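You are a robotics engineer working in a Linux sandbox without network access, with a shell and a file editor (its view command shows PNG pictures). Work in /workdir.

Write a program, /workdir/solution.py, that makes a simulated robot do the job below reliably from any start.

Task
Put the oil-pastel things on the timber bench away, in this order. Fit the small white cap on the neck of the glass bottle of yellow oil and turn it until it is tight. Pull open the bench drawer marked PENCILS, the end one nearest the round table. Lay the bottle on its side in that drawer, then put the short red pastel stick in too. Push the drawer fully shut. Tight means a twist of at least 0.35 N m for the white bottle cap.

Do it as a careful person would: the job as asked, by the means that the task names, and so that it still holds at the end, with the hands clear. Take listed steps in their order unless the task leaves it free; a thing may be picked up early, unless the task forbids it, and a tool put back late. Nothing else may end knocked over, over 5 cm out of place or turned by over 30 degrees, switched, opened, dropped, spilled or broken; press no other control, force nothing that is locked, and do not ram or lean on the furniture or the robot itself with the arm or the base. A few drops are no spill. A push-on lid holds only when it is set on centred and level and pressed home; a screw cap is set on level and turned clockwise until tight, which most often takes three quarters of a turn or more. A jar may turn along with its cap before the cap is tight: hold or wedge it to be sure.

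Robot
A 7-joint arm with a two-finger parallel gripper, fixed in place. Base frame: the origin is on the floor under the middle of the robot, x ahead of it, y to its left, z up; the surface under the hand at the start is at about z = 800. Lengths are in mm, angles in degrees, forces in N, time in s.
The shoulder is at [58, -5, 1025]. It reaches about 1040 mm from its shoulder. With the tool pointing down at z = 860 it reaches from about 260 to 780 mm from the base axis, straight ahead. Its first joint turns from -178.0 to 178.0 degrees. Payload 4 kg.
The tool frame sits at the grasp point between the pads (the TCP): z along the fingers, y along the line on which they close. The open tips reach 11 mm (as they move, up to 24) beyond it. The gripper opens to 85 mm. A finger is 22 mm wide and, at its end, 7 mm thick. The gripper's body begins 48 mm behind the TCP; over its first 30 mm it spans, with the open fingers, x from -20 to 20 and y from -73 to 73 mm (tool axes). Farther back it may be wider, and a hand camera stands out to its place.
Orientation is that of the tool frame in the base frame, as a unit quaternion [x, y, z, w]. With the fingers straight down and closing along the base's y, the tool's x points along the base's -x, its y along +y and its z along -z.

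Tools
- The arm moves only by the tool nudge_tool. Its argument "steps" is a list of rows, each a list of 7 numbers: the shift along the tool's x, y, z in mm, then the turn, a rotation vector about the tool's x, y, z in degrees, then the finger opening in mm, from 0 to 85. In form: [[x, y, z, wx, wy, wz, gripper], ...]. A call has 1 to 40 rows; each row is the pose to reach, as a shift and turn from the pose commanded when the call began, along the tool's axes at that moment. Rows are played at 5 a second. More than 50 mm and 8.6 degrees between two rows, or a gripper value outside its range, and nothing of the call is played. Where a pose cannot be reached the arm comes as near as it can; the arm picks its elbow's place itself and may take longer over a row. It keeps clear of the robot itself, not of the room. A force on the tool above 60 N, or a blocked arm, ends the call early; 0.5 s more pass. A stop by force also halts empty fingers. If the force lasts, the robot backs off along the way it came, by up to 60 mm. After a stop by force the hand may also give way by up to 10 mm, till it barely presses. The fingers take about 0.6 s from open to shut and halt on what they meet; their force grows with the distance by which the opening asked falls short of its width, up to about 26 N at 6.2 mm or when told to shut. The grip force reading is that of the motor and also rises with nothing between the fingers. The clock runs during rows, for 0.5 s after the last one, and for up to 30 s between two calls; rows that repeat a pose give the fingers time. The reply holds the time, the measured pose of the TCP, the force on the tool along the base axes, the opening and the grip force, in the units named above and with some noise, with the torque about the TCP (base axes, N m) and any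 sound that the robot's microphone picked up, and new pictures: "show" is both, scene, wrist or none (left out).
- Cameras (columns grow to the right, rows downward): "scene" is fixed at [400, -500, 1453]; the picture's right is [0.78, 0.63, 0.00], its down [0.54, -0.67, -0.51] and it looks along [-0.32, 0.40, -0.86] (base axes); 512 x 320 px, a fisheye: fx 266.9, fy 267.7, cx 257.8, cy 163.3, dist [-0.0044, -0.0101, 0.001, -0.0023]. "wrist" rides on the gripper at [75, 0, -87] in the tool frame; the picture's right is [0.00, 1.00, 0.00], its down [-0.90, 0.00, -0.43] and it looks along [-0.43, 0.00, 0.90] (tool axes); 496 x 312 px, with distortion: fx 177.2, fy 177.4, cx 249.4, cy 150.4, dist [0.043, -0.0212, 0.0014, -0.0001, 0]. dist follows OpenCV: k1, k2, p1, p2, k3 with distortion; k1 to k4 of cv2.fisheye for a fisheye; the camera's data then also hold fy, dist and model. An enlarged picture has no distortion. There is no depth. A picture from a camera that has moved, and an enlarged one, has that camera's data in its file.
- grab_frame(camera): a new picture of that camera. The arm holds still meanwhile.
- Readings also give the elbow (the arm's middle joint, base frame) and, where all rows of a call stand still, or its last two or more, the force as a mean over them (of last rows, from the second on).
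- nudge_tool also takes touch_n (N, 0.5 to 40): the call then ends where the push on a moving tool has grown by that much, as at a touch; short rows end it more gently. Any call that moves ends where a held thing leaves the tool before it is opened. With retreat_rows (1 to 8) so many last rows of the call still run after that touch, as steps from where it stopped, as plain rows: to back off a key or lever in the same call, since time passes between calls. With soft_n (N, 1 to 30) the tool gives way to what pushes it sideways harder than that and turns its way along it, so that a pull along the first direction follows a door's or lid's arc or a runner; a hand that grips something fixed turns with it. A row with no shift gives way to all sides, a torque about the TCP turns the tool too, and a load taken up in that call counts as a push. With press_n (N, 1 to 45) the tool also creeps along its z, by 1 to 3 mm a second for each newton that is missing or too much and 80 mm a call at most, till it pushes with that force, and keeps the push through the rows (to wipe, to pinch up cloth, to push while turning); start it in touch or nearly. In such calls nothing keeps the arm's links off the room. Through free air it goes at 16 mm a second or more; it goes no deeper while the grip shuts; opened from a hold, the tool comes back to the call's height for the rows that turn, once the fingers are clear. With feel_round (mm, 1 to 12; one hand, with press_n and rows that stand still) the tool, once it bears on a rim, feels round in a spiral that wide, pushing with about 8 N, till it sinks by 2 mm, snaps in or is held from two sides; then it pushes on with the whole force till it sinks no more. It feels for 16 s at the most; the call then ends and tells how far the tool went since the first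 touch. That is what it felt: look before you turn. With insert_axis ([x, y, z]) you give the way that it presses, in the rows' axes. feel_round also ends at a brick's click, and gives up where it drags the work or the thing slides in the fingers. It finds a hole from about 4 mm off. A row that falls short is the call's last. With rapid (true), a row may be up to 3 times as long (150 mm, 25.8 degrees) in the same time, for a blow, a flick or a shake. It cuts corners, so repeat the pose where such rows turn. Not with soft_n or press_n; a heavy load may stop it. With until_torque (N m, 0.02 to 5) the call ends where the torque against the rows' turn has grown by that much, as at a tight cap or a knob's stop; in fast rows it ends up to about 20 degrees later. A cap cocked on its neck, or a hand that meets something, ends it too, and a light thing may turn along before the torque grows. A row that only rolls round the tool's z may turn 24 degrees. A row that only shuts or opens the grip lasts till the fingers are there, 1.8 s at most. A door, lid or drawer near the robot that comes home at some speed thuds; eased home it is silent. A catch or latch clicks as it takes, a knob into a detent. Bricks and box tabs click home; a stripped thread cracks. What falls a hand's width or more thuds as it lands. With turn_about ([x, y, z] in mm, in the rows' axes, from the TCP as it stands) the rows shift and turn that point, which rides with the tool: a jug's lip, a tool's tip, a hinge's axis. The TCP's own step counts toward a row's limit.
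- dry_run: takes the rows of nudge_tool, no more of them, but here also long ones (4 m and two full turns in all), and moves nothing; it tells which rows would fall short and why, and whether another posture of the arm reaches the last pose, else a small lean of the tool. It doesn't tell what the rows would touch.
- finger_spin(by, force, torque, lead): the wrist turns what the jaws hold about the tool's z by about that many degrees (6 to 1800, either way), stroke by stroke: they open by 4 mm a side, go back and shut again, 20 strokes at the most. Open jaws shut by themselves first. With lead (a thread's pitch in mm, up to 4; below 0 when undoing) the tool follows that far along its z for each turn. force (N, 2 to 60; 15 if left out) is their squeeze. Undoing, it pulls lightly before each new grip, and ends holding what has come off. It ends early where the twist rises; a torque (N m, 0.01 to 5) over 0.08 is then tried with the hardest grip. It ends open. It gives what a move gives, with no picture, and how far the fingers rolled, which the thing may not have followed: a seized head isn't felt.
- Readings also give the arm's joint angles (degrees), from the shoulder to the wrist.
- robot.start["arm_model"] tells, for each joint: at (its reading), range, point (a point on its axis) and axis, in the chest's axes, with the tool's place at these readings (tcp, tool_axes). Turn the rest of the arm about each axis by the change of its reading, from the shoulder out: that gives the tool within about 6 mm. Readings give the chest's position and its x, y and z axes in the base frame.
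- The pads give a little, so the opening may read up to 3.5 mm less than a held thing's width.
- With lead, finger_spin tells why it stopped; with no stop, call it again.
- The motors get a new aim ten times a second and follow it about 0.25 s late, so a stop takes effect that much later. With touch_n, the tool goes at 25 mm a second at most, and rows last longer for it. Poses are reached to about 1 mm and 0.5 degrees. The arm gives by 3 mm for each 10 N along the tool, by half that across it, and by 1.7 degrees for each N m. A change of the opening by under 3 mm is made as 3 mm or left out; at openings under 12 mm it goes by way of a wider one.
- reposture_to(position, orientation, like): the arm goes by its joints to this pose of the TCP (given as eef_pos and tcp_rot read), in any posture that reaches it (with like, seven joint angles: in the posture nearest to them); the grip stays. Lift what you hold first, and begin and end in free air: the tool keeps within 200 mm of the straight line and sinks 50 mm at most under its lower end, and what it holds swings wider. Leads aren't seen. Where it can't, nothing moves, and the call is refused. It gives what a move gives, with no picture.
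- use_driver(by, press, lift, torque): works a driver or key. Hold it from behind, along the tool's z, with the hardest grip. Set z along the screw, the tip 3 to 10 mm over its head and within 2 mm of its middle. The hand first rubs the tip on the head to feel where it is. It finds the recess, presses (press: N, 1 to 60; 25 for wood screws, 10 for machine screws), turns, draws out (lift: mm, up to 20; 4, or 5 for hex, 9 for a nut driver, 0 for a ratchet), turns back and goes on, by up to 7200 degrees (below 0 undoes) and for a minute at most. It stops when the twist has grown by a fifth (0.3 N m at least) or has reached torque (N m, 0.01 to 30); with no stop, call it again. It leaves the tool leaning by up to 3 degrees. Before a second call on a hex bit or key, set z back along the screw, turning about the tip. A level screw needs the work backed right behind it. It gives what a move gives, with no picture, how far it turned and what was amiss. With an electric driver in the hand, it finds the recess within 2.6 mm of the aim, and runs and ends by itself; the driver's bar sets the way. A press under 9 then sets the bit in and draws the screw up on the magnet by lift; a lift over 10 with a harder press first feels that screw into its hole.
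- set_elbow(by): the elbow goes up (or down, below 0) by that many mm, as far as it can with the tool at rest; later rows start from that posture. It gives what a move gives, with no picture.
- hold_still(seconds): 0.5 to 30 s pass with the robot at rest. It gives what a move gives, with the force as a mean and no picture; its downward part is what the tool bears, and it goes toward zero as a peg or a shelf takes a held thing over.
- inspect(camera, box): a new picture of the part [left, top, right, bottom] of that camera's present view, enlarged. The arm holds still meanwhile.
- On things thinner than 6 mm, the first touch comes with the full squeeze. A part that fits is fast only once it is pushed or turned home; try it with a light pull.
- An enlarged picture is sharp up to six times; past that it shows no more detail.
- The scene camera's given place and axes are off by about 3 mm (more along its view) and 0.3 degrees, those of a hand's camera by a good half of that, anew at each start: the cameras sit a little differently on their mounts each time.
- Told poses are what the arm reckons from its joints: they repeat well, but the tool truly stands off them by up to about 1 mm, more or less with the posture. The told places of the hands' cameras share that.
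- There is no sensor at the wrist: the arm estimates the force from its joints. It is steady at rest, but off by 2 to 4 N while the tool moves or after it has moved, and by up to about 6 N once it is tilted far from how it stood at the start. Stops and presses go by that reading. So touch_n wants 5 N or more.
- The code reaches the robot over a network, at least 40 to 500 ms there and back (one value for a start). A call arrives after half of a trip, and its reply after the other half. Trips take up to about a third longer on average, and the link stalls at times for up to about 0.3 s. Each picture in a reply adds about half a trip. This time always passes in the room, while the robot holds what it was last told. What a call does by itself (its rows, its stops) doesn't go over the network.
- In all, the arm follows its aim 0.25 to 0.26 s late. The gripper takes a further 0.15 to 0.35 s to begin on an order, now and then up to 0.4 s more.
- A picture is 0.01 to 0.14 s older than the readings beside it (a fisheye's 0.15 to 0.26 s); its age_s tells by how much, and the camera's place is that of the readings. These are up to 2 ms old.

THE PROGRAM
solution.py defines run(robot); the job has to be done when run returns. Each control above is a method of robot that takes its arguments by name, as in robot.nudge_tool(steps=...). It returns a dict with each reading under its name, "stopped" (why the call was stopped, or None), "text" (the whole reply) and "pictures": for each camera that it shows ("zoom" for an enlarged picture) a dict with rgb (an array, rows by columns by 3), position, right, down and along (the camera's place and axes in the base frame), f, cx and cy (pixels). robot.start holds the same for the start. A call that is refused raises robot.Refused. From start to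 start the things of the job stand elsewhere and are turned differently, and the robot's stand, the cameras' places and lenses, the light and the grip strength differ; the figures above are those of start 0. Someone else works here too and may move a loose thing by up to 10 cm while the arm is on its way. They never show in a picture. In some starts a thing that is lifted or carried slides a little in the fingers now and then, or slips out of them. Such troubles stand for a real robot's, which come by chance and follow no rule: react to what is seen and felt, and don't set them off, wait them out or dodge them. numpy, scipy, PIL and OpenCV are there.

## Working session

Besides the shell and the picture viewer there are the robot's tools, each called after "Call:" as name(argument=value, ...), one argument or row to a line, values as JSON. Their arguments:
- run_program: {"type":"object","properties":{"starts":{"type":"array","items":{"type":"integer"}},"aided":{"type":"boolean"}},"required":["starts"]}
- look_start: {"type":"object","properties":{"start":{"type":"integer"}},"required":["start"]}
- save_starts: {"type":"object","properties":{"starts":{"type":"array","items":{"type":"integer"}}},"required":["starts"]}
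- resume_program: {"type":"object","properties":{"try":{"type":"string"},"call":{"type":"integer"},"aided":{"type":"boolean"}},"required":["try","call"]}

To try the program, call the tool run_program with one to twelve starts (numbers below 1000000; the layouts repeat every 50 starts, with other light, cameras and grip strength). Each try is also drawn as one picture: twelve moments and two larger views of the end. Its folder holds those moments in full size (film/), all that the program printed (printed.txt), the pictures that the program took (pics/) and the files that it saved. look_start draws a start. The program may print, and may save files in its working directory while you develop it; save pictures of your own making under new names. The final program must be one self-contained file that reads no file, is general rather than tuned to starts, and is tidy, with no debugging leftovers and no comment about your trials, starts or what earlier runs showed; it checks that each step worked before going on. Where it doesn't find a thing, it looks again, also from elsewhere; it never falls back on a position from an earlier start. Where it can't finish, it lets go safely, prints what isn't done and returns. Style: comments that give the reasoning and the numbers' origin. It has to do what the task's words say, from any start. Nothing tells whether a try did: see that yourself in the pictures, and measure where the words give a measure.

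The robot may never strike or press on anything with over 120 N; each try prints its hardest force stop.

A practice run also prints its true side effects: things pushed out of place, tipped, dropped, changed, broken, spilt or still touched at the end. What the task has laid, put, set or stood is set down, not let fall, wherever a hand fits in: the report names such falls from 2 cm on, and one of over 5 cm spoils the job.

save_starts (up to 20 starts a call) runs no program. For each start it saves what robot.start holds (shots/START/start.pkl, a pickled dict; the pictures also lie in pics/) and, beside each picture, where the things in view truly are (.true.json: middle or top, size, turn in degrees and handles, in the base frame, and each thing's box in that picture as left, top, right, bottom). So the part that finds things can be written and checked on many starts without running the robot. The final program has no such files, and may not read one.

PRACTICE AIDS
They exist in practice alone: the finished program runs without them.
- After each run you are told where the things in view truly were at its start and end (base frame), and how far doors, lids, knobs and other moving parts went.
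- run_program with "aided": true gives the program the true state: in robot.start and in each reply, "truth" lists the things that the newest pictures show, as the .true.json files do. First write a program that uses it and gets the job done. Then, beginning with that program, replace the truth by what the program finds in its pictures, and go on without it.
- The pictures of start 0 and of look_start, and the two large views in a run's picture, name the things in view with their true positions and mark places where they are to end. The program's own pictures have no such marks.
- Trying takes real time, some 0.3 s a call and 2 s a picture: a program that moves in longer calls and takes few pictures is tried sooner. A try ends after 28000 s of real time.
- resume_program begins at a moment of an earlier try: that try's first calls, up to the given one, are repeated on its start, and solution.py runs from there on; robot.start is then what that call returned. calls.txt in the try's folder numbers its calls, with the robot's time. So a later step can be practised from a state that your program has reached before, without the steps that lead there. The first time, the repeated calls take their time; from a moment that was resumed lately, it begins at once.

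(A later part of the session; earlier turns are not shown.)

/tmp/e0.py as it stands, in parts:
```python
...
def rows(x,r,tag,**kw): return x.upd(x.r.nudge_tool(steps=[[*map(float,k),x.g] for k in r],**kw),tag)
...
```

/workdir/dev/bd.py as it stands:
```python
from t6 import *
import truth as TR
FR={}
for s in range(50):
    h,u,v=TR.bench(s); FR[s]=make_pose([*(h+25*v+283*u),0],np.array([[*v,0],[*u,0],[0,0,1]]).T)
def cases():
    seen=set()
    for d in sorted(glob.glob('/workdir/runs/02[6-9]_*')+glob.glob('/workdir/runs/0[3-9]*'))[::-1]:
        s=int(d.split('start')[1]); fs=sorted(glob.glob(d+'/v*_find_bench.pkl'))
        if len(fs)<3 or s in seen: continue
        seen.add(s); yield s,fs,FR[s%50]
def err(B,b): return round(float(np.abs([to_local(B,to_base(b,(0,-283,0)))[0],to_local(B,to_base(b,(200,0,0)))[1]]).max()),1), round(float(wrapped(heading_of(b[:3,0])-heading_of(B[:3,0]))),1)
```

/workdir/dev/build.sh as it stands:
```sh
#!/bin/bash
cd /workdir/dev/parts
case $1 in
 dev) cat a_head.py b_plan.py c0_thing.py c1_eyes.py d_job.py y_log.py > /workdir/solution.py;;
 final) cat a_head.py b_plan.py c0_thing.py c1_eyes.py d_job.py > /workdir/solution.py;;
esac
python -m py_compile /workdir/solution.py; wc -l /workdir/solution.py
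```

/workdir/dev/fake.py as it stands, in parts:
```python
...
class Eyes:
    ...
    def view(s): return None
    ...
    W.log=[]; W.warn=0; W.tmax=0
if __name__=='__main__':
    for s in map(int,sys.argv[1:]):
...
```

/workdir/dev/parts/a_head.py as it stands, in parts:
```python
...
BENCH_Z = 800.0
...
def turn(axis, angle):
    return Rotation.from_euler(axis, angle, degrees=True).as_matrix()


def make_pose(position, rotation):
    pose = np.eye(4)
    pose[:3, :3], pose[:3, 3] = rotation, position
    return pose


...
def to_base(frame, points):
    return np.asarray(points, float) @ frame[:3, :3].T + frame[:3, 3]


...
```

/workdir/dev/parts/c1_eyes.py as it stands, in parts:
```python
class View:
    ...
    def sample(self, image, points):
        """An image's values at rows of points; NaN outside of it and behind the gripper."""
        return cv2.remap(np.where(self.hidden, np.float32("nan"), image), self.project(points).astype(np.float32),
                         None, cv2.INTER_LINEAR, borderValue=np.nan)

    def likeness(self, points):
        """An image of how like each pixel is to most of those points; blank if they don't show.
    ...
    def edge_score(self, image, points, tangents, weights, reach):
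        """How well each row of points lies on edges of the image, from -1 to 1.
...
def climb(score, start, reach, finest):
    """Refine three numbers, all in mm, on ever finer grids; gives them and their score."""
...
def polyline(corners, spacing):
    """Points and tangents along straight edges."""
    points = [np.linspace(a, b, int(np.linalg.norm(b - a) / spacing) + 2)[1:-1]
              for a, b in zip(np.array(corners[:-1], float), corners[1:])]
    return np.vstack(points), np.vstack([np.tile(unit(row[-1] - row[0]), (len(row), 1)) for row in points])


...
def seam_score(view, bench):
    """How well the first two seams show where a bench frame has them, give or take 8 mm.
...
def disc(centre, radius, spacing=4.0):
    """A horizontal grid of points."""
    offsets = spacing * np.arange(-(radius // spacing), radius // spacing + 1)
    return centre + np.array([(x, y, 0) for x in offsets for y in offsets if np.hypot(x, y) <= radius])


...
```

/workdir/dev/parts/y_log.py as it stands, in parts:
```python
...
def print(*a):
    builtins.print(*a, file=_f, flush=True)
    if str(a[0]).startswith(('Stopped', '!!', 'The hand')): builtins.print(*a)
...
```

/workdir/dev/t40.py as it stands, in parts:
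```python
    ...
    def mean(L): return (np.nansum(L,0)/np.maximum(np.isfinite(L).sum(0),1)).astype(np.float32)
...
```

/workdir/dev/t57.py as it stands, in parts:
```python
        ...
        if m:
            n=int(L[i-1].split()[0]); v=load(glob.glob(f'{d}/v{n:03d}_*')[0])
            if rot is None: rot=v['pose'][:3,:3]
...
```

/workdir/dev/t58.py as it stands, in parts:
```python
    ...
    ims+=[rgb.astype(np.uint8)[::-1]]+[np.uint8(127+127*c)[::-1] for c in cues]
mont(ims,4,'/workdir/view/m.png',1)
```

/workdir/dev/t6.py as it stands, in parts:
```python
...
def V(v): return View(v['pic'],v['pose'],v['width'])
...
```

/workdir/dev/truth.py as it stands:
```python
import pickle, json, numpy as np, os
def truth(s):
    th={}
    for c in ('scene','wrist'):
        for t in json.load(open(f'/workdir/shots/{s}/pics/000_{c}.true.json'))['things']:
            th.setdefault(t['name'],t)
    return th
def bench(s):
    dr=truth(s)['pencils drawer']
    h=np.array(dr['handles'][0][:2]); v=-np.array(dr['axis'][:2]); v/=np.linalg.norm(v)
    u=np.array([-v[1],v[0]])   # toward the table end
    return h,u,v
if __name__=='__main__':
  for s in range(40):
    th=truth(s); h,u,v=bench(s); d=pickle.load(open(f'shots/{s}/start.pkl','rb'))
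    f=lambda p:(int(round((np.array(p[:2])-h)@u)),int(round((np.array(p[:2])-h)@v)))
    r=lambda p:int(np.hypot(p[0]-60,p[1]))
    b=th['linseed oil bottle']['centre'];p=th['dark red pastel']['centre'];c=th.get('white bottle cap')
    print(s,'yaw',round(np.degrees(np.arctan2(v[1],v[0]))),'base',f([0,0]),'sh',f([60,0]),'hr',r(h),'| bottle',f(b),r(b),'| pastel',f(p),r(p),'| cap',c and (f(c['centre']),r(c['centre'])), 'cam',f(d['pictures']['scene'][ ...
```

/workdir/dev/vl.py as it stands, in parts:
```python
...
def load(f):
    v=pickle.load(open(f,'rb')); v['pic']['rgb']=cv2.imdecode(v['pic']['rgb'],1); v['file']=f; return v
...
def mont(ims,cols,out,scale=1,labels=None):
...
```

Call:
run_program(
  starts=[48,289,275,216,262,273,281,134,301,139],
  aided=true,
)

```text
start 48: the program ran to its end; ended at 62 s after 29 calls; force stops 0; side effects: none; picture: runs/057_start48/film.png
truly, at the start (base frame, mm): linseed oil bottle middle [556.0, 420.0, 871.0], turned -20.0 degrees; pencils drawer middle [697.0, 367.0, 670.0], slid to 0.0 (shut 0.0, open 340.0); dark red pastel middle [813.0, 314.0, 806.0], turned -66.0 degrees
truly, at the end (base frame, mm): linseed oil bottle middle [556.0, 420.0, 871.0], turned -20.0 degrees; pencils drawer middle [697.0, 367.0, 670.0], slid to 0.0 (shut 0.0, open 340.0); dark red pastel middle [813.0, 314.0, 806.0], turned -66.0 degrees; white bottle cap middle [630.0, 550.0, 811.0], turned -90.0 degrees
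truly, parts that move: pencils drawer slides from 0 (shut) to 340 (open) mm: 0 at the start, 0 to 0 on the way, 0 at the end
bench [494. 656.] 0.2

start 289: the program ran to its end; ended at 55 s after 22 calls; force stops 0; side effects: none; picture: runs/057_start289/film.png
truly, at the start (base frame, mm): linseed oil bottle middle [830.0, -11.0, 871.0], turned -142.0 degrees; pencils drawer middle [799.0, -237.0, 670.0], slid to 0.0 (shut 0.0, open 340.0); dark red pastel middle [721.0, -294.0, 806.0], turned 86.0 degrees
truly, at the end (base frame, mm): linseed oil bottle middle [830.0, -11.0, 871.0], turned -142.0 degrees; pencils drawer middle [799.0, -237.0, 670.0], slid to 0.0 (shut 0.0, open 340.0); dark red pastel middle [721.0, -294.0, 806.0], turned 86.0 degrees; white bottle cap middle [622.0, -156.0, 811.0], turned -45.0 degrees
truly, parts that move: pencils drawer slides from 0 (shut) to 340 (open) mm: 0 at the start, 0 to 0 on the way, 0 at the end
bench [ 458.9 -176.8] 45.0

start 275: the program ran to its end; ended at 64 s after 24 calls; force stops 0; side effects: none; picture: runs/057_start275/film.png
truly, at the start (base frame, mm): linseed oil bottle middle [646.0, -792.0, 871.0], turned -171.0 degrees; pencils drawer middle [399.0, -728.0, 670.0], slid to 0.0 (shut 0.0, open 340.0); dark red pastel middle [142.0, -886.0, 806.0], turned -150.0 degrees
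truly, at the end (base frame, mm): linseed oil bottle middle [646.0, -792.0, 871.0], turned -171.0 degrees; pencils drawer middle [399.0, -728.0, 670.0], slid to 0.0 (shut 0.0, open 340.0); dark red pastel middle [142.0, -886.0, 806.0], turned -150.0 degrees; white bottle cap middle [481.0, -551.0, 811.0], turned -135.0 degrees
truly, parts that move: pencils drawer slides from 0 (shut) to 340 (open) mm: 0 at the start, 0 to 0 on the way, 0 at the end
bench [ 462.8 -385.7] -45.0

start 216: the program ran to its end; ended at 54 s after 26 calls; force stops 0; side effects: none; picture: runs/057_start216/film.png
truly, at the start (base frame, mm): linseed oil bottle middle [153.0, 981.0, 871.0], turned 9.0 degrees; pencils drawer middle [233.0, 697.0, 670.0], slid to 0.0 (shut 0.0, open 340.0); dark red pastel middle [202.0, 859.0, 806.0], turned -107.0 degrees; white bottle cap middle [50.0, 630.0, 811.0], turned 0.0 degrees
truly, at the end (base frame, mm): linseed oil bottle middle [153.0, 981.0, 871.0], turned 9.0 degrees; pencils drawer middle [233.0, 697.0, 670.0], slid to 0.0 (shut 0.0, open 340.0); dark red pastel middle [202.0, 859.0, 806.0], turned -107.0 degrees; white bottle cap middle [50.0, 630.0, 811.0], turned 0.0 degrees
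truly, parts that move: pencils drawer slides from 0 (shut) to 340 (open) mm: 0 at the start, 0 to 0 on the way, 0 at the end
bench [-52.5 499.5] 90.0

start 262: the program ran to its end; ended at 53 s after 23 calls; force stops 0; side effects: none; picture: runs/057_start262/film.png
truly, at the start (base frame, mm): linseed oil bottle middle [618.0, 584.0, 871.0], turned -130.0 degrees; pencils drawer middle [728.0, 329.0, 670.0], slid to 0.0 (shut 0.0, open 340.0); dark red pastel middle [602.0, 222.0, 806.0], turned 54.0 degrees
truly, at the end (base frame, mm): linseed oil bottle middle [618.0, 584.0, 871.0], turned -130.0 degrees; pencils drawer middle [728.0, 329.0, 670.0], slid to 0.0 (shut 0.0, open 340.0); dark red pastel middle [602.0, 222.0, 806.0], turned 54.0 degrees; white bottle cap middle [551.0, 410.0, 811.0], turned -45.0 degrees
truly, parts that move: pencils drawer slides from 0 (shut) to 340 (open) mm: 0 at the start, 0 to 0 on the way, 0 at the end
bench [390.7 387.1] 45.0

start 273: the program ran to its end; ended at 55 s after 24 calls; force stops 0; side effects: none; picture: runs/057_start273/film.png
truly, at the start (base frame, mm): linseed oil bottle middle [724.0, 553.0, 871.0], turned -101.0 degrees; pencils drawer middle [597.0, 367.0, 670.0], slid to 0.0 (shut 0.0, open 340.0); dark red pastel middle [614.0, 129.0, 806.0], turned -78.0 degrees
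truly, at the end (base frame, mm): linseed oil bottle middle [724.0, 553.0, 871.0], turned -101.0 degrees; pencils drawer middle [597.0, 367.0, 670.0], slid to 0.0 (shut 0.0, open 340.0); dark red pastel middle [614.0, 129.0, 806.0], turned -78.0 degrees
truly, parts that move: pencils drawer slides from 0 (shut) to 340 (open) mm: 0 at the start, 0 to 0 on the way, 0 at the end
bench [404.5 648. ] -0.2

start 281: the program ran to its end; ended at 61 s after 24 calls; force stops 0; side effects: none; picture: runs/057_start281/film.png
truly, at the start (base frame, mm): linseed oil bottle middle [569.0, 645.0, 871.0], turned -65.0 degrees; pencils drawer middle [733.0, 397.0, 670.0], slid to 0.0 (shut 0.0, open 340.0); dark red pastel middle [763.0, 557.0, 806.0], turned -165.0 degrees; white bottle cap middle [550.0, 330.0, 811.0], turned 0.0 degrees
truly, at the end (base frame, mm): linseed oil bottle middle [569.0, 645.0, 871.0], turned -65.0 degrees; pencils drawer middle [733.0, 397.0, 670.0], slid to 0.0 (shut 0.0, open 340.0); dark red pastel middle [763.0, 557.0, 806.0], turned -165.0 degrees; white bottle cap middle [550.0, 330.0, 811.0], turned 0.0 degrees
truly, parts that move: pencils drawer slides from 0 (shut) to 340 (open) mm: 0 at the start, 0 to 0 on the way, 0 at the end
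bench [451.5 201.5] 89.8

start 134: the program ran to its end; ended at 62 s after 24 calls; force stops 0; side effects: none; picture: runs/057_start134/film.png
truly, at the start (base frame, mm): linseed oil bottle middle [601.0, 316.0, 871.0], turned 9.0 degrees; pencils drawer middle [799.0, 329.0, 670.0], slid to 0.0 (shut 0.0, open 340.0); dark red pastel middle [703.0, 466.0, 806.0], turned 137.0 degrees
truly, at the end (base frame, mm): linseed oil bottle middle [601.0, 316.0, 871.0], turned 9.0 degrees; pencils drawer middle [799.0, 329.0, 670.0], slid to 0.0 (shut 0.0, open 340.0); dark red pastel middle [703.0, 466.0, 806.0], turned 137.0 degrees; white bottle cap middle [622.0, 410.0, 811.0], turned -45.0 degrees
truly, parts that move: pencils drawer slides from 0 (shut) to 340 (open) mm: 0 at the start, 0 to 0 on the way, 0 at the end
bench [458.2 391.7] 45.0

start 301: the program ran to its end; ended at 59 s after 29 calls; force stops 0; side effects: none; picture: runs/057_start301/film.png
truly, at the start (base frame, mm): linseed oil bottle middle [665.0, -269.0, 871.0], turned -164.0 degrees; pencils drawer middle [682.0, -304.0, 670.0], slid to 0.0 (shut 0.0, open 340.0); dark red pastel middle [801.0, -351.0, 806.0], turned 90.0 degrees
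truly, at the end (base frame, mm): linseed oil bottle middle [665.0, -269.0, 871.0], turned -164.0 degrees; pencils drawer middle [682.0, -304.0, 670.0], slid to 0.0 (shut 0.0, open 340.0); dark red pastel middle [801.0, -351.0, 806.0], turned 90.0 degrees; white bottle cap middle [764.0, -127.0, 811.0], turned -135.0 degrees
truly, parts that move: pencils drawer slides from 0 (shut) to 340 (open) mm: 0 at the start, 0 to 0 on the way, 0 at the end
bench [743.9  38.9] -44.6

start 139: the program ran to its end; ended at 54 s after 23 calls; force stops 0; side effects: none; picture: runs/057_start139/film.png
truly, at the start (base frame, mm): linseed oil bottle middle [830.0, -11.0, 871.0], turned -142.0 degrees; pencils drawer middle [799.0, -237.0, 670.0], slid to 0.0 (shut 0.0, open 340.0); dark red pastel middle [721.0, -294.0, 806.0], turned 86.0 degrees; white bottle cap middle [622.0, -156.0, 811.0], turned -45.0 degrees
truly, at the end (base frame, mm): linseed oil bottle middle [830.0, -11.0, 871.0], turned -142.0 degrees; pencils drawer middle [799.0, -237.0, 670.0], slid to 0.0 (shut 0.0, open 340.0); dark red pastel middle [721.0, -294.0, 806.0], turned 86.0 degrees; white bottle cap middle [622.0, -156.0, 811.0], turned -45.0 degrees
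truly, parts that move: pencils drawer slides from 0 (shut) to 340 (open) mm: 0 at the start, 0 to 0 on the way, 0 at the end
bench [ 460.  -172.9] 44.8
```

```bash
cd /workdir/dev; ./build.sh dev; python - <<'E'
from bd import *
import re
d0=sorted(glob.glob('/workdir/runs/0*'))[-1].split('/')[-1][:3]
for d in sorted(glob.glob(f'/workdir/runs/{d0}_*')):
    s=int(d.split('start')[1]); o=[]
    for m in re.finditer(r'BENCH \[(.*?)\] (\S+) (\S+)',open(d+'/log.txt').read()):
        b=make_pose((*np.array(m[1].split(),float),0),turn('z',float(m[2]))); o.append(f'{err(FR[s%50],b)[0]:.0f}mm:{m[3]}')
    print(s,' '.join(o))
E
```

```text
1759 /workdir/solution.py
134 216mm:-0.13 143mm:0.14 216mm:-0.13 151mm:0.04 2mm:0.66
139 153mm:-0.13 154mm:-0.12 154mm:-0.03 140mm:-0.01 2mm:0.81
216 152mm:0.2 152mm:0.15 148mm:-0.2 2mm:0.53 1mm:0.5
262 149mm:0.01 14mm:-0.15 145mm:0.02 72mm:-0.22 3mm:0.58
273 93mm:-0.03 90mm:0.07 171mm:-0.2 143mm:-0.0 4mm:0.75
275 166mm:0.18 171mm:0.13 90mm:-0.15 170mm:0.13 4mm:0.41
281 178mm:-0.19 178mm:-0.22 132mm:-0.06 160mm:0.01 2mm:0.82
289 89mm:-0.14 177mm:-0.29 155mm:0.03 160mm:0.03 1mm:0.5
301 189mm:-0.12 246mm:-0.02 182mm:-0.12 6mm:0.03 16mm:-0.19 250mm:-0.04 3mm:0.07 5mm:0.33
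48 358mm:-0.38 354mm:-0.17 840mm:0.17 352mm:-0.36 6mm:0.06 845mm:0.25 358mm:-0.12 7mm:0.45
```

```bash
cd /workdir/dev; cat > t62.py <<'E'
from bd import *
import re
# collect all check views: (start, file, rough frame fitted, is_true)
C=[]
for d in sorted(glob.glob('/workdir/runs/04[3-9]_*')+glob.glob('/workdir/runs/05*')):
    try: L=open(d+'/log.txt').read().split('\n')
    except: continue
    s=int(d.split('start')[1])
    for i,l in enumerate(L):
        m=re.match(r'  BENCH \[(.*?)\] (\S+) (\S+)',l)
        if m:
            b=make_pose((*np.array(m[1].split(),float),0),turn('z',float(m[2]))); n=int(L[i-1].split()[0])
            C.append((s,glob.glob(f'{d}/v{n:03d}_*')[0],b,err(FR[s%50],b)[0],float(m[3])))
EDGES=[polyline([(700, 0, BENCH_Z), (0, 0, BENCH_Z)], 10), polyline([(0, 0, BENCH_Z), (0, -900, BENCH_Z)], 10)]
def parts(view,bench,image,reach=6):
    o=[]
    for points,tangents in EDGES:
        shown=np.isfinite(view.sample(view.bright,to_base(bench,[points]))[0])+1e-6
        o.append(min(1,shown.sum()/20)*view.edge_score(image,to_base(bench,[points]),(tangents@bench[:3,:3].T)[None],shown,reach)[0])
    return o
if __name__=='__main__':
  np.set_printoptions(precision=2,suppress=True); ims=[];labs=[]
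  print(len(C),sum(c[3]<20 for c in C))
  for s,f,b,e,sc in sorted([c for c in C if c[3]<20],key=lambda c:c[4])[:12]:
    v=load(f); view=V(v); B=FR[s%50]; im=view.likeness(to_base(b, disc(np.array([230, -260, BENCH_Z]), 170, 15)))
    print(s,e,sc,'like',np.array(parts(view,b,im)),'pale',np.array(parts(view,b,view.pale)),'seam',round(seam_score(view,b),2))
    if len(ims)<16: ims+=[v['pic']['rgb'],np.uint8(np.clip(im*170,0,255))]; labs+=[lab(f)]*2
  mont(ims,4,'/workdir/view/m.png',1,labs)
E
python t62.py
```

```text
113 68
301 15.7 -0.19 like [0.44 0.49] pale [0.27 0.35] seam -0.13
262 14.4 -0.15 like [0.45 0.63] pale [0.63 0.77] seam -0.09
301 6.3 0.03 like [0.74 0.55] pale [0.86 0.7 ] seam -0.02
48 6.0 0.04 like [0.59 0.02] pale [0.61 0.75] seam 0.68
48 6.0 0.06 like [0.63 0.03] pale [0.64 0.77] seam 0.7
301 3.1 0.07 like [0.77 0.68] pale [0.86 0.74] seam 0.05
179 5.2 0.24 like [0.22 0.66] pale [0.59 0.6 ] seam 0.59
301 4.6 0.33 like [0.77 0.78] pale [0.9  0.85] seam 0.22
275 2.6 0.37 like [0.56 0.32] pale [0.8  0.79] seam 0.6
179 4.5 0.4 like [0.39 0.63] pale [0.62 0.4 ] seam 0.52
275 4.2 0.41 like [0.59 0.41] pale [0.75 0.79] seam 0.61
284 0.6 0.42 like [0.71 0.39] pale [0.78 0.75] seam 0.71
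```

View /workdir/view/m.png

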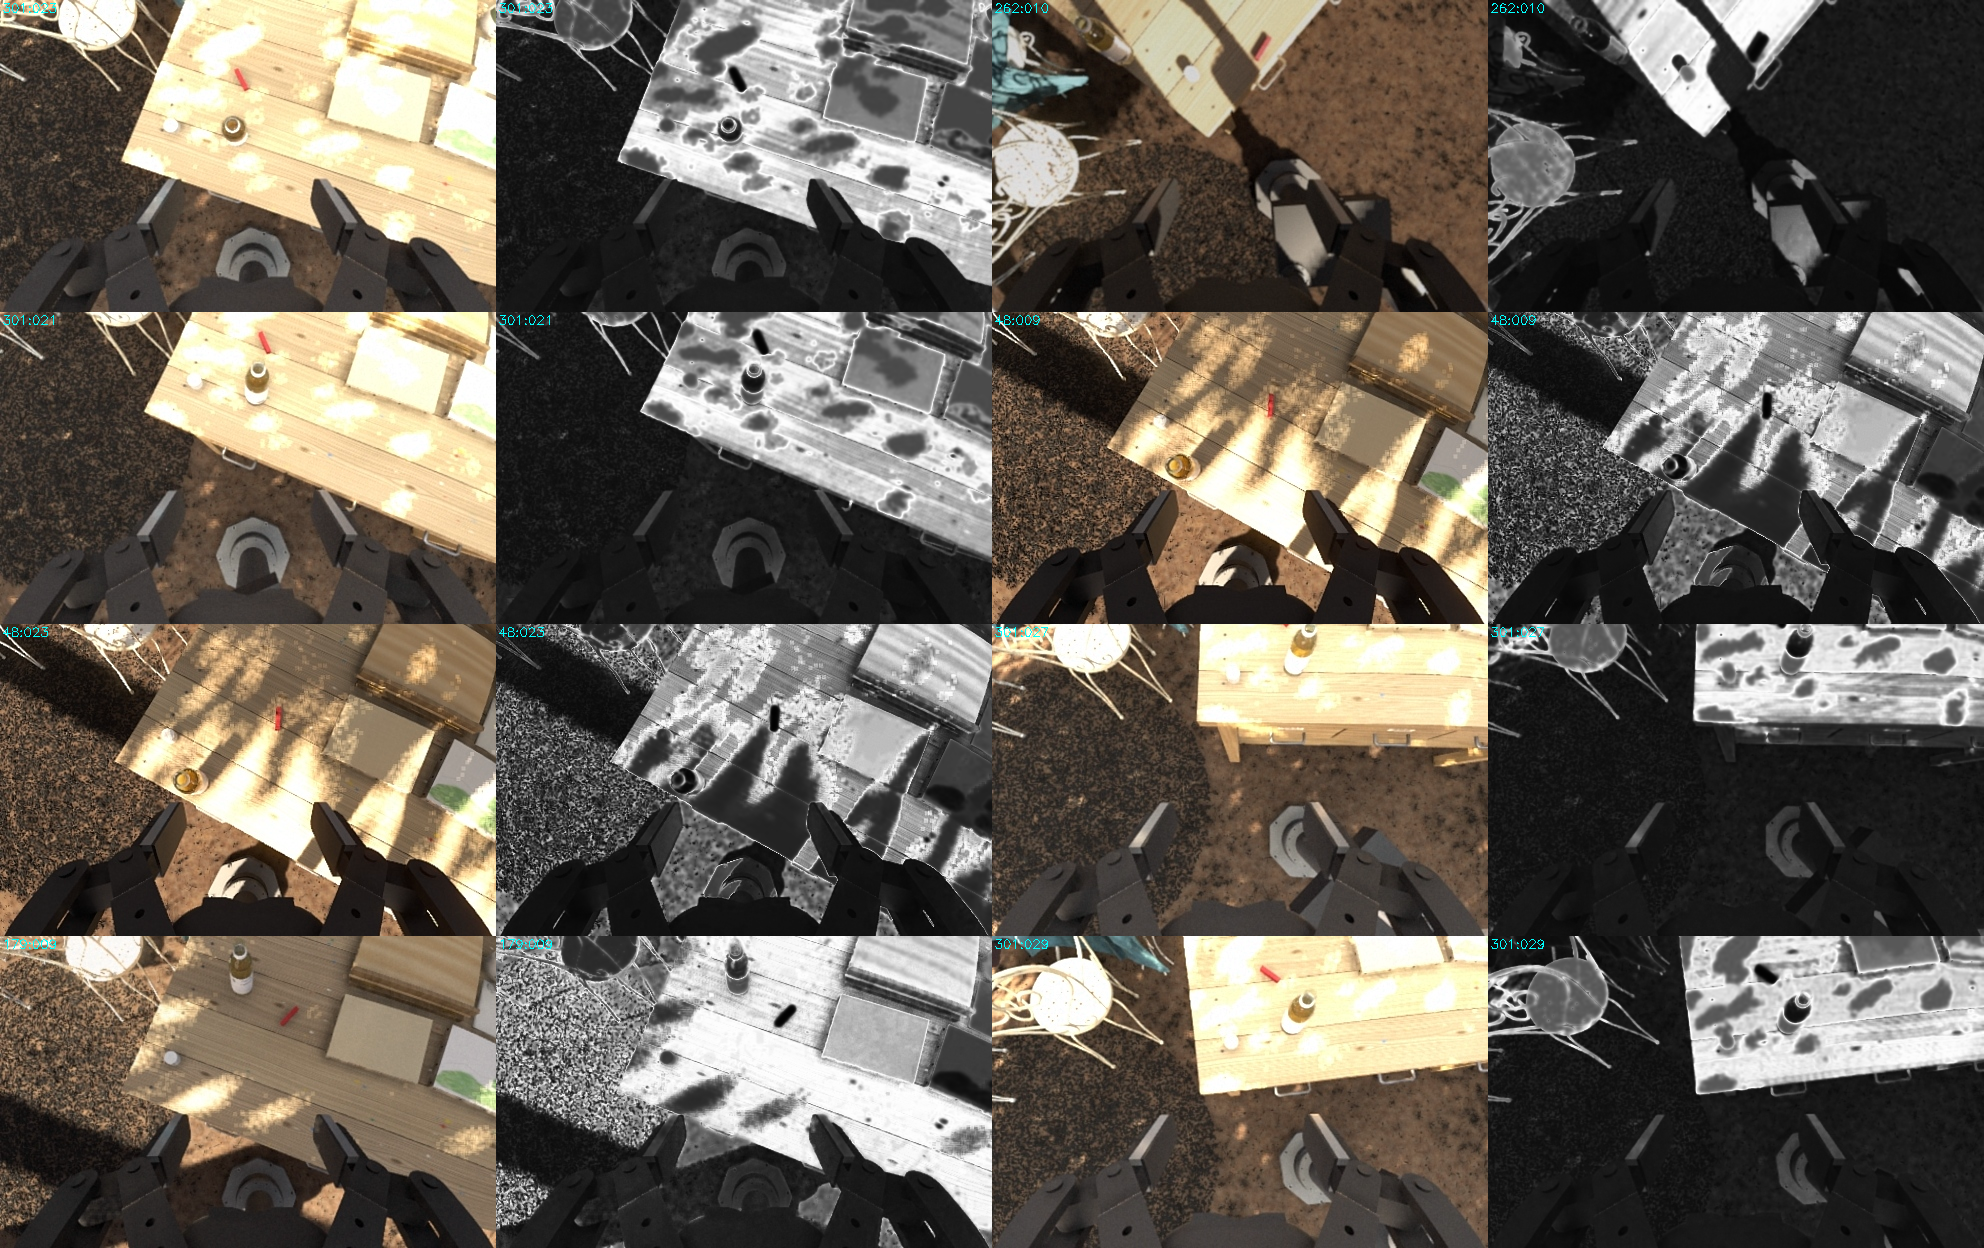

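```bash
cd /workdir/dev; cat > t63.py <<'E'
from t62 import *
import sys
# add older runs: 4th find_bench view, true frame
seen={c[1] for c in C}
for s,fs,B in cases():
    if len(fs)>3 and fs[3] not in seen and int(fs[3].split('/')[-2][:3])>=35 and s!=289: C.append((s,fs[3],B,0,None))
def seam2(view,bench,im,k=0.05):
    keep=view.bright; view.bright=im; r=seam_score(view,bench); view.bright=keep; return r
def fit2(view,bench,mode,reach0):
    like=view.likeness(to_base(bench, disc(np.array([230, -260, BENCH_Z]), 170, 15)))
    def frames(tries): return np.array([bench @ make_pose((x, y, 0), turn("z", np.degrees(swing / 400))) for x, y, swing in tries])
    def scores(tries, reach):
        moves = frames(tries).transpose(0, 2, 1)
        for points, tangents in EDGES:
            shown = np.isfinite(view.sample(view.bright, to_base(bench, [points]))[0]) + 1e-6
            ims={'L':[like],'P':[view.pale]}.get(mode,[like,view.pale])
            S=[min(1, shown.sum() / 20) * view.edge_score(im, points @ moves[:, :3, :3] + moves[:, 3:, :3], tangents @ moves[:, :3, :3], shown, reach) for im in ims]
            yield np.max(S,0) if mode=='X' else np.mean(S,0)
    best,_=climb(lambda t,r:sum(scores(t,r)),np.zeros(3),reach0,3)
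    return frames([best])[0],min(scores([best],6))[0]
rng=np.random.default_rng(1); rows=[]
for i,(s,f,b,e,sc) in enumerate(C):
    if i%2!=int(sys.argv[1]): continue
    v=load(f); view=V(v); B=FR[s%50]; blue=np.log(v['pic']['rgb'][...,2].astype(np.float32)+12)
    start=B@make_pose((*rng.uniform(-12,12,2),0),turn('z',rng.uniform(-.8,.8))) if e<20 else b
    out={}
    for mode,r0 in ('L',24),('P',12),('X',24),('X',12),('M',24),('M',12):
        fb,es=fit2(view,start,mode,r0); out[mode+str(r0)]=(err(B,fb)[0],es,seam_score(view,fb),seam2(view,fb,blue),seam2(view,fb,(blue+view.bright)/2))
    rows.append((lab(f),e<20,out))
pickle.dump(rows,open(f'/tmp/d63_{sys.argv[1]}.pkl','wb'))
E
export OMP_NUM_THREADS=1; time (python t63.py 0 & python t63.py 1; wait); cat > t64.py <<'E'
import pickle,numpy as np
np.set_printoptions(precision=2,suppress=True,linewidth=170)
R=pickle.load(open('/tmp/d63_0.pkl','rb'))+pickle.load(open('/tmp/d63_1.pkl','rb'))
print(len(R),sum(r[1] for r in R))
for k in R[0][2]:
    T=np.array([r[2][k] for r in R if r[1]]); F=np.array([r[2][k] for r in R if not r[1] and r[2][k][0]>20]); nm=[r[0] for r in R if r[1]]
    o=np.argsort(-T[:,0])[:4]; print(k,'err',[(nm[i],T[i,0].item()) for i in o],'med',np.median(T[:,0]),'edge low',np.sort(T[:,1])[:6])
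    for j,n in (2,'green'),(3,'blue'),(4,'gb'):
        print('    ',n,'T',np.sort(np.minimum(T[:,1],1.5*T[:,j]))[:8],'F',np.sort(np.minimum(F[:,1],1.5*F[:,j]))[::-1][:6])
E
python t64.py
```

```text
177 132
L24 err [('262:010', 13.4), ('188:008', 8.6), ('287:008', 8.5), ('231:009', 7.3)] med 3.2 edge low [0.08 0.08 0.25 0.36 0.4  0.41]
     green T [-0.14  0.04  0.08  0.08  0.16  0.25  0.25  0.29] F [0.32 0.3  0.28 0.28 0.26 0.26]
     blue T [-0.23  0.02  0.08  0.08  0.11  0.19  0.25  0.3 ] F [0.32 0.3  0.28 0.28 0.26 0.26]
     gb T [-0.18  0.03  0.08  0.08  0.13  0.22  0.25  0.3 ] F [0.32 0.3  0.28 0.28 0.26 0.26]
P12 err [('188:008', 33.8), ('262:010', 13.8), ('301:021', 7.4), ('287:008', 7.0)] med 3.1 edge low [0.28 0.3  0.36 0.42 0.46 0.5 ]
     green T [-0.13  0.12  0.14  0.27  0.28  0.3   0.33  0.36] F [0.61 0.59 0.58 0.55 0.48 0.47]
     blue T [-0.21  0.11  0.14  0.2   0.28  0.3   0.32  0.36] F [0.61 0.59 0.58 0.55 0.48 0.47]
     gb T [-0.17  0.12  0.14  0.24  0.28  0.3   0.32  0.36] F [0.61 0.59 0.58 0.55 0.48 0.47]
X24 err [('188:008', 33.8), ('262:010', 13.8), ('301:021', 7.4), ('266:009', 6.4)] med 3.05 edge low [0.52 0.54 0.54 0.59 0.59 0.59]
     green T [-0.13  0.12  0.14  0.27  0.33  0.47  0.49  0.5 ] F [0.61 0.59 0.58 0.55 0.48 0.48]
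     blue T [-0.21  0.11  0.14  0.2   0.32  0.52  0.54  0.54] F [0.61 0.59 0.58 0.55 0.48 0.48]
     gb T [-0.17  0.12  0.14  0.24  0.32  0.5   0.54  0.54] F [0.61 0.59 0.58 0.55 0.48 0.48]
X12 err [('262:010', 13.8), ('188:008', 7.8), ('301:021', 7.4), ('266:009', 6.4)] med 3.05 edge low [0.54 0.54 0.59 0.59 0.59 0.6 ]
     green T [-0.13  0.12  0.27  0.33  0.47  0.49  0.5   0.52] F [0.61 0.59 0.58 0.55 0.48 0.47]
     blue T [-0.21  0.11  0.2   0.32  0.52  0.54  0.54  0.54] F [0.61 0.59 0.58 0.55 0.48 0.47]
     gb T [-0.17  0.12  0.24  0.32  0.5   0.54  0.54  0.54] F [0.61 0.59 0.58 0.55 0.48 0.47]
M24 err [('203:010', 72.4), ('188:008', 41.7), ('262:010', 13.4), ('48:011', 7.1)] med 3.1500000000000004 edge low [0.38 0.41 0.41 0.45 0.46 0.48]
     green T [-0.14 -0.05  0.12  0.15  0.16  0.28  0.35  0.38] F [0.41 0.34 0.34 0.33 0.31 0.28]
     blue T [-0.25 -0.05  0.11  0.11  0.15  0.22  0.38  0.39] F [0.41 0.34 0.34 0.33 0.31 0.28]
     gb T [-0.2  -0.05  0.12  0.13  0.15  0.25  0.38  0.38] F [0.41 0.34 0.34 0.33 0.31 0.28]
M12 err [('188:008', 41.7), ('262:010', 13.4), ('48:011', 7.1), ('287:008', 7.0)] med 3.1 edge low [0.38 0.41 0.41 0.41 0.45 0.46]
     green T [-0.14 -0.05  0.12  0.16  0.28  0.35  0.38  0.41] F [0.34 0.34 0.31 0.28 0.28 0.27]
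     blue T [-0.25 -0.05  0.11  0.11  0.22  0.38  0.39  0.41] F [0.34 0.34 0.31 0.28 0.28 0.27]
     gb T [-0.2  -0.05  0.12  0.13  0.25  0.38  0.38  0.41] F [0.34 0.34 0.31 0.28 0.28 0.27]
real	0m43.655s
user	1m15.139s
sys	0m0.421s
```

```bash
cd /workdir/dev; python - <<'E'
s=open('t63.py').read()
s=s.replace('''            yield np.max(S,0) if mode=='X' else np.mean(S,0)
''','''            front=points[0,0]==0 and points[0,1]<0
            yield np.max(S,0) if mode=='X' or front and mode in 'FG' else S[0] if mode=='F' else np.mean(S,0)
''').replace("('L',24),('P',12),('X',24),('X',12),('M',24),('M',12)","('L',24),('L',12),('X',12),('F',24),('F',12),('G',12)")
s=s.replace("seam2(view,fb,blue),seam2(view,fb,(blue+view.bright)/2))","seam_score(view,fb@make_pose((0,480,0),np.eye(3))))")
open('t63.py','w').write(s)
s=open('t64.py').read()
s=s[:s.index('    for j,n in')]+'''    f=lambda A,w:np.minimum(A[:,1],1.5*(A[:,2]-w*A[:,3].clip(0)))
    for w in 0,1: print('    ',w,'T',np.sort(f(T,w))[:8],[nm[i] for i in np.argsort(f(T,w))[:6]],'F',np.sort(f(F,w))[::-1][:6])
    print('     beyond T',np.sort(T[:,3])[::-1][:6],np.median(T[:,3]).round(2))
'''
open('t64.py','w').write(s)
E
export OMP_NUM_THREADS=1; python t63.py 0 & python t63.py 1; wait; python t64.py
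```

```text
177 132
L24 err [('262:010', 13.4), ('188:008', 8.6), ('287:008', 8.5), ('231:009', 7.3)] med 3.2 edge low [0.08 0.08 0.25 0.36 0.4  0.41]
     0 T [-0.14  0.04  0.08  0.08  0.16  0.25  0.25  0.29] ['262:010', '301:027', '48:023', '48:009', '301:023', '179:009'] F [0.32 0.3  0.28 0.28 0.26 0.26]
     1 T [-0.14  0.04  0.08  0.08  0.16  0.25  0.25  0.29] ['262:010', '301:027', '48:023', '48:009', '301:023', '179:009'] F [0.23 0.2  0.19 0.19 0.18 0.17]
     beyond T [ 0.03  0.01 -0.04 -0.05 -0.05 -0.05] -0.23
L12 err [('262:010', 13.4), ('188:008', 8.6), ('287:008', 8.5), ('231:009', 7.3)] med 3.2 edge low [0.08 0.08 0.25 0.36 0.4  0.41]
     0 T [-0.14  0.04  0.08  0.08  0.16  0.25  0.25  0.29] ['262:010', '301:027', '48:023', '48:009', '301:023', '179:009'] F [0.32 0.28 0.26 0.23 0.23 0.2 ]
     1 T [-0.14  0.04  0.08  0.08  0.16  0.25  0.25  0.29] ['262:010', '301:027', '48:023', '48:009', '301:023', '179:009'] F [0.23 0.2  0.19 0.19 0.18 0.17]
     beyond T [ 0.03  0.01 -0.04 -0.05 -0.05 -0.05] -0.23
X12 err [('262:010', 13.8), ('188:008', 7.8), ('301:021', 7.4), ('266:009', 6.4)] med 3.05 edge low [0.54 0.54 0.59 0.59 0.59 0.6 ]
     0 T [-0.13  0.12  0.27  0.33  0.47  0.49  0.5   0.52] ['262:010', '301:027', '301:029', '301:023', '287:008', '216:009'] F [0.61 0.59 0.58 0.55 0.48 0.47]
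     1 T [-0.13  0.12  0.27  0.33  0.47  0.49  0.5   0.52] ['262:010', '301:027', '301:029', '301:023', '287:008', '216:009'] F [0.61 0.59 0.58 0.55 0.48 0.47]
     beyond T [-0.   -0.05 -0.05 -0.06 -0.06 -0.06] -0.23
F24 err [('188:008', 41.7), ('262:010', 13.4), ('287:008', 8.5), ('301:021', 7.4)] med 3.2 edge low [0.23 0.4  0.45 0.45 0.47 0.48]
     0 T [-0.14 -0.05  0.12  0.16  0.23  0.28  0.4   0.43] ['262:010', '188:008', '301:027', '301:023', '179:009', '301:029'] F [0.61 0.59 0.58 0.55 0.49 0.48]
     1 T [-0.14 -0.05  0.12  0.16  0.23  0.28  0.4   0.43] ['262:010', '188:008', '301:027', '301:023', '179:009', '301:029'] F [0.61 0.59 0.58 0.55 0.49 0.48]
     beyond T [ 0.01 -0.   -0.05 -0.05 -0.06 -0.06] -0.23
F12 err [('188:008', 41.7), ('262:010', 13.4), ('287:008', 8.5), ('301:021', 7.4)] med 3.2 edge low [0.23 0.4  0.45 0.45 0.47 0.48]
     0 T [-0.14 -0.05  0.12  0.16  0.23  0.28  0.4   0.43] ['262:010', '188:008', '301:027', '301:023', '179:009', '301:029'] F [0.61 0.59 0.58 0.55 0.49 0.48]
     1 T [-0.14 -0.05  0.12  0.16  0.23  0.28  0.4   0.43] ['262:010', '188:008', '301:027', '301:023', '179:009', '301:029'] F [0.61 0.59 0.58 0.55 0.49 0.48]
     beyond T [ 0.01 -0.   -0.05 -0.05 -0.06 -0.06] -0.23
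G12 err [('262:010', 13.8), ('301:021', 7.4), ('48:011', 7.1), ('188:008', 7.1)] med 3.1 edge low [0.41 0.45 0.51 0.51 0.54 0.54]
     0 T [-0.13  0.12  0.16  0.28  0.35  0.41  0.43  0.45] ['262:010', '301:027', '301:023', '301:029', '216:009', '179:009'] F [0.61 0.59 0.58 0.55 0.48 0.47]
     1 T [-0.13  0.12  0.16  0.28  0.35  0.41  0.43  0.45] ['262:010', '301:027', '301:023', '301:029', '216:009', '179:009'] F [0.61 0.59 0.58 0.55 0.48 0.47]
     beyond T [ 0.03 -0.   -0.05 -0.05 -0.06 -0.06] -0.23
```

```bash
cd /workdir && wc -l dev/parts/* && cat dev/build.sh && ls runs | tail -5 && cat dev/parts/a_head.py
```

```text
   146 dev/parts/a_head.py
   309 dev/parts/b_plan.py
    71 dev/parts/c0_thing.py
   409 dev/parts/c1_eyes.py
   223 dev/parts/c1_view.py
   767 dev/parts/d_job.py
    69 dev/parts/x_shim.py
    57 dev/parts/y_log.py
     8 dev/parts/z_collect.py
    51 dev/parts/z_fault.py
  2110 total
#!/bin/bash
cd /workdir/dev/parts
case $1 in
 dev) cat a_head.py b_plan.py c0_thing.py c1_eyes.py d_job.py y_log.py > /workdir/solution.py;;
 final) cat a_head.py b_plan.py c0_thing.py c1_eyes.py d_job.py > /workdir/solution.py;;
esac
python -m py_compile /workdir/solution.py; wc -l /workdir/solution.py
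057_start275
057_start281
057_start289
057_start301
057_start48
"""Cap the oil bottle, then put it and the red pastel away in the PENCILS drawer.

Everything is found with the wrist camera, because the scene camera need not
show the bench at all.  Lengths are in mm, angles in degrees, forces in N.
Poses are 4 x 4 matrices in the base frame.
"""
import itertools
from collections import Counter, namedtuple

import cv2
import numpy as np
from scipy.spatial.transform import Rotation

# The furniture, measured in wrist pictures.  Bench frame: origin on the floor
# under the top's front corner at the round table's end (the left one for who
# faces the drawers), x into the bench, y to the left.
BENCH_Z = 800.0
BENCH_LENGTH, BENCH_DEPTH = 1700.0, 850.0
PLANK = 150.0                     # from the front edge on, the top has a dark seam every so often
CLUTTER_X, CLUTTER_Y = 325.0, -468.0      # canvases and paints fill the top behind and right of this
DRAWER_Y = -283.0                 # middle of the end drawer, the PENCILS one
HANDLE_X, HANDLE_Z, HANDLE_WIDTH = -25.0, 690.0, 10.0
FRONT_X, FRONT_THICKNESS, FRONT_HALF_WIDTH = 13.0, 20.0, 164.0
DRAWER_HALF_WIDTH, DRAWER_FLOOR_Z, DRAWER_TOP_Z = 141.0, 638.0, 756.0

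# The things, measured likewise; heights count from their foot.
CAP_RADIUS, CAP_HEIGHT = 17.0, 22.0
BOTTLE_RADIUS, BOTTLE_HEIGHT = 29.0, 143.0
CAPPED_HEIGHT = 147.0
BOTTLE_GRIP_HEIGHT = 62.0         # about its centre of mass, so it hangs level
PASTEL_LENGTH, PASTEL_WIDTH = 64.0, 12.0

UP = np.array([0.0, 0.0, 1.0])


class Stuck(Exception):
    """A step can't be finished."""


class Slipped(Exception):
    """What was carried has left the fingers, or turned in them."""


# ---------------------------------------------------------------- geometry

def unit(vector):
    return vector / np.linalg.norm(vector, axis=-1, keepdims=True)


def level(heading):
    """The horizontal unit vector with that heading."""
    angle = np.radians(heading)
    return np.array([np.cos(angle), np.sin(angle), 0.0])


def heading_of(vector):
    return np.degrees(np.arctan2(vector[1], vector[0]))


def wrapped(angle, period=360.0):
    return (angle + period / 2) % period - period / 2


def at_height(point, z):
    return np.array([point[0], point[1], z], float)


def apart(a, b):
    """Horizontal distance."""
    return np.hypot(a[0] - b[0], a[1] - b[1])


def turn(axis, angle):
    return Rotation.from_euler(axis, angle, degrees=True).as_matrix()


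def make_pose(position, rotation):
    pose = np.eye(4)
    pose[:3, :3], pose[:3, 3] = rotation, position
    return pose


def tool_pose(position, heading, pitch, roll=0.0):
    """The fingers point along heading, pitch below the horizontal.  Without
    roll they close horizontally and the camera rides on top."""
    z = level(heading) * np.cos(np.radians(pitch)) - UP * np.sin(np.radians(pitch))
    y = level(heading - 90)
    return make_pose(position, np.column_stack([np.cross(y, z), y, z]) @ turn("z", roll))


def heading_and_pitch(pose):
    """Of a tool pose without roll; the pitch in whole degrees."""
    heading = heading_of(pose[:3, 1]) + 90
    return heading, round(np.degrees(np.arctan2(-pose[2, 2], pose[:3, 2] @ level(heading))))


def placed(pose, position):
    return make_pose(position, pose[:3, :3])


def shifted(pose, offset):
    return placed(pose, pose[:3, 3] + offset)


def raised_to(pose, z):
    return placed(pose, at_height(pose[:3, 3], z))


def backed(pose, distance):
    return shifted(pose, -distance * pose[:3, 2])


def rolled(pose, angle):
    return make_pose(pose[:3, 3], pose[:3, :3] @ turn("z", angle))


def to_base(frame, points):
    return np.asarray(points, float) @ frame[:3, :3].T + frame[:3, 3]


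def to_local(frame, points):
    return (np.asarray(points, float) - frame[:3, 3]) @ frame[:3, :3]


# Obstacles are functions that give each point's distance from them.

def box(frame, low, high):
    middle, half = np.add(high, low) / 2, np.subtract(high, low) / 2

    def distance(points):
        beyond = np.abs(to_local(frame, points) - middle) - half
        return np.linalg.norm(np.maximum(beyond, 0), axis=-1) + np.minimum(beyond.max(axis=-1), 0)
    return distance


def rod(start, end, radius):
    start, span = np.asarray(start, float), np.subtract(end, start)

    def distance(points):
        part = np.clip((points - start) @ span / (span @ span), 0, 1)
        return np.linalg.norm(points - start - part[..., None] * span, axis=-1) - radius
    return distance


def distance_from(obstacles, points):
    return np.min([obstacle(points) for obstacle in obstacles], axis=0)
```

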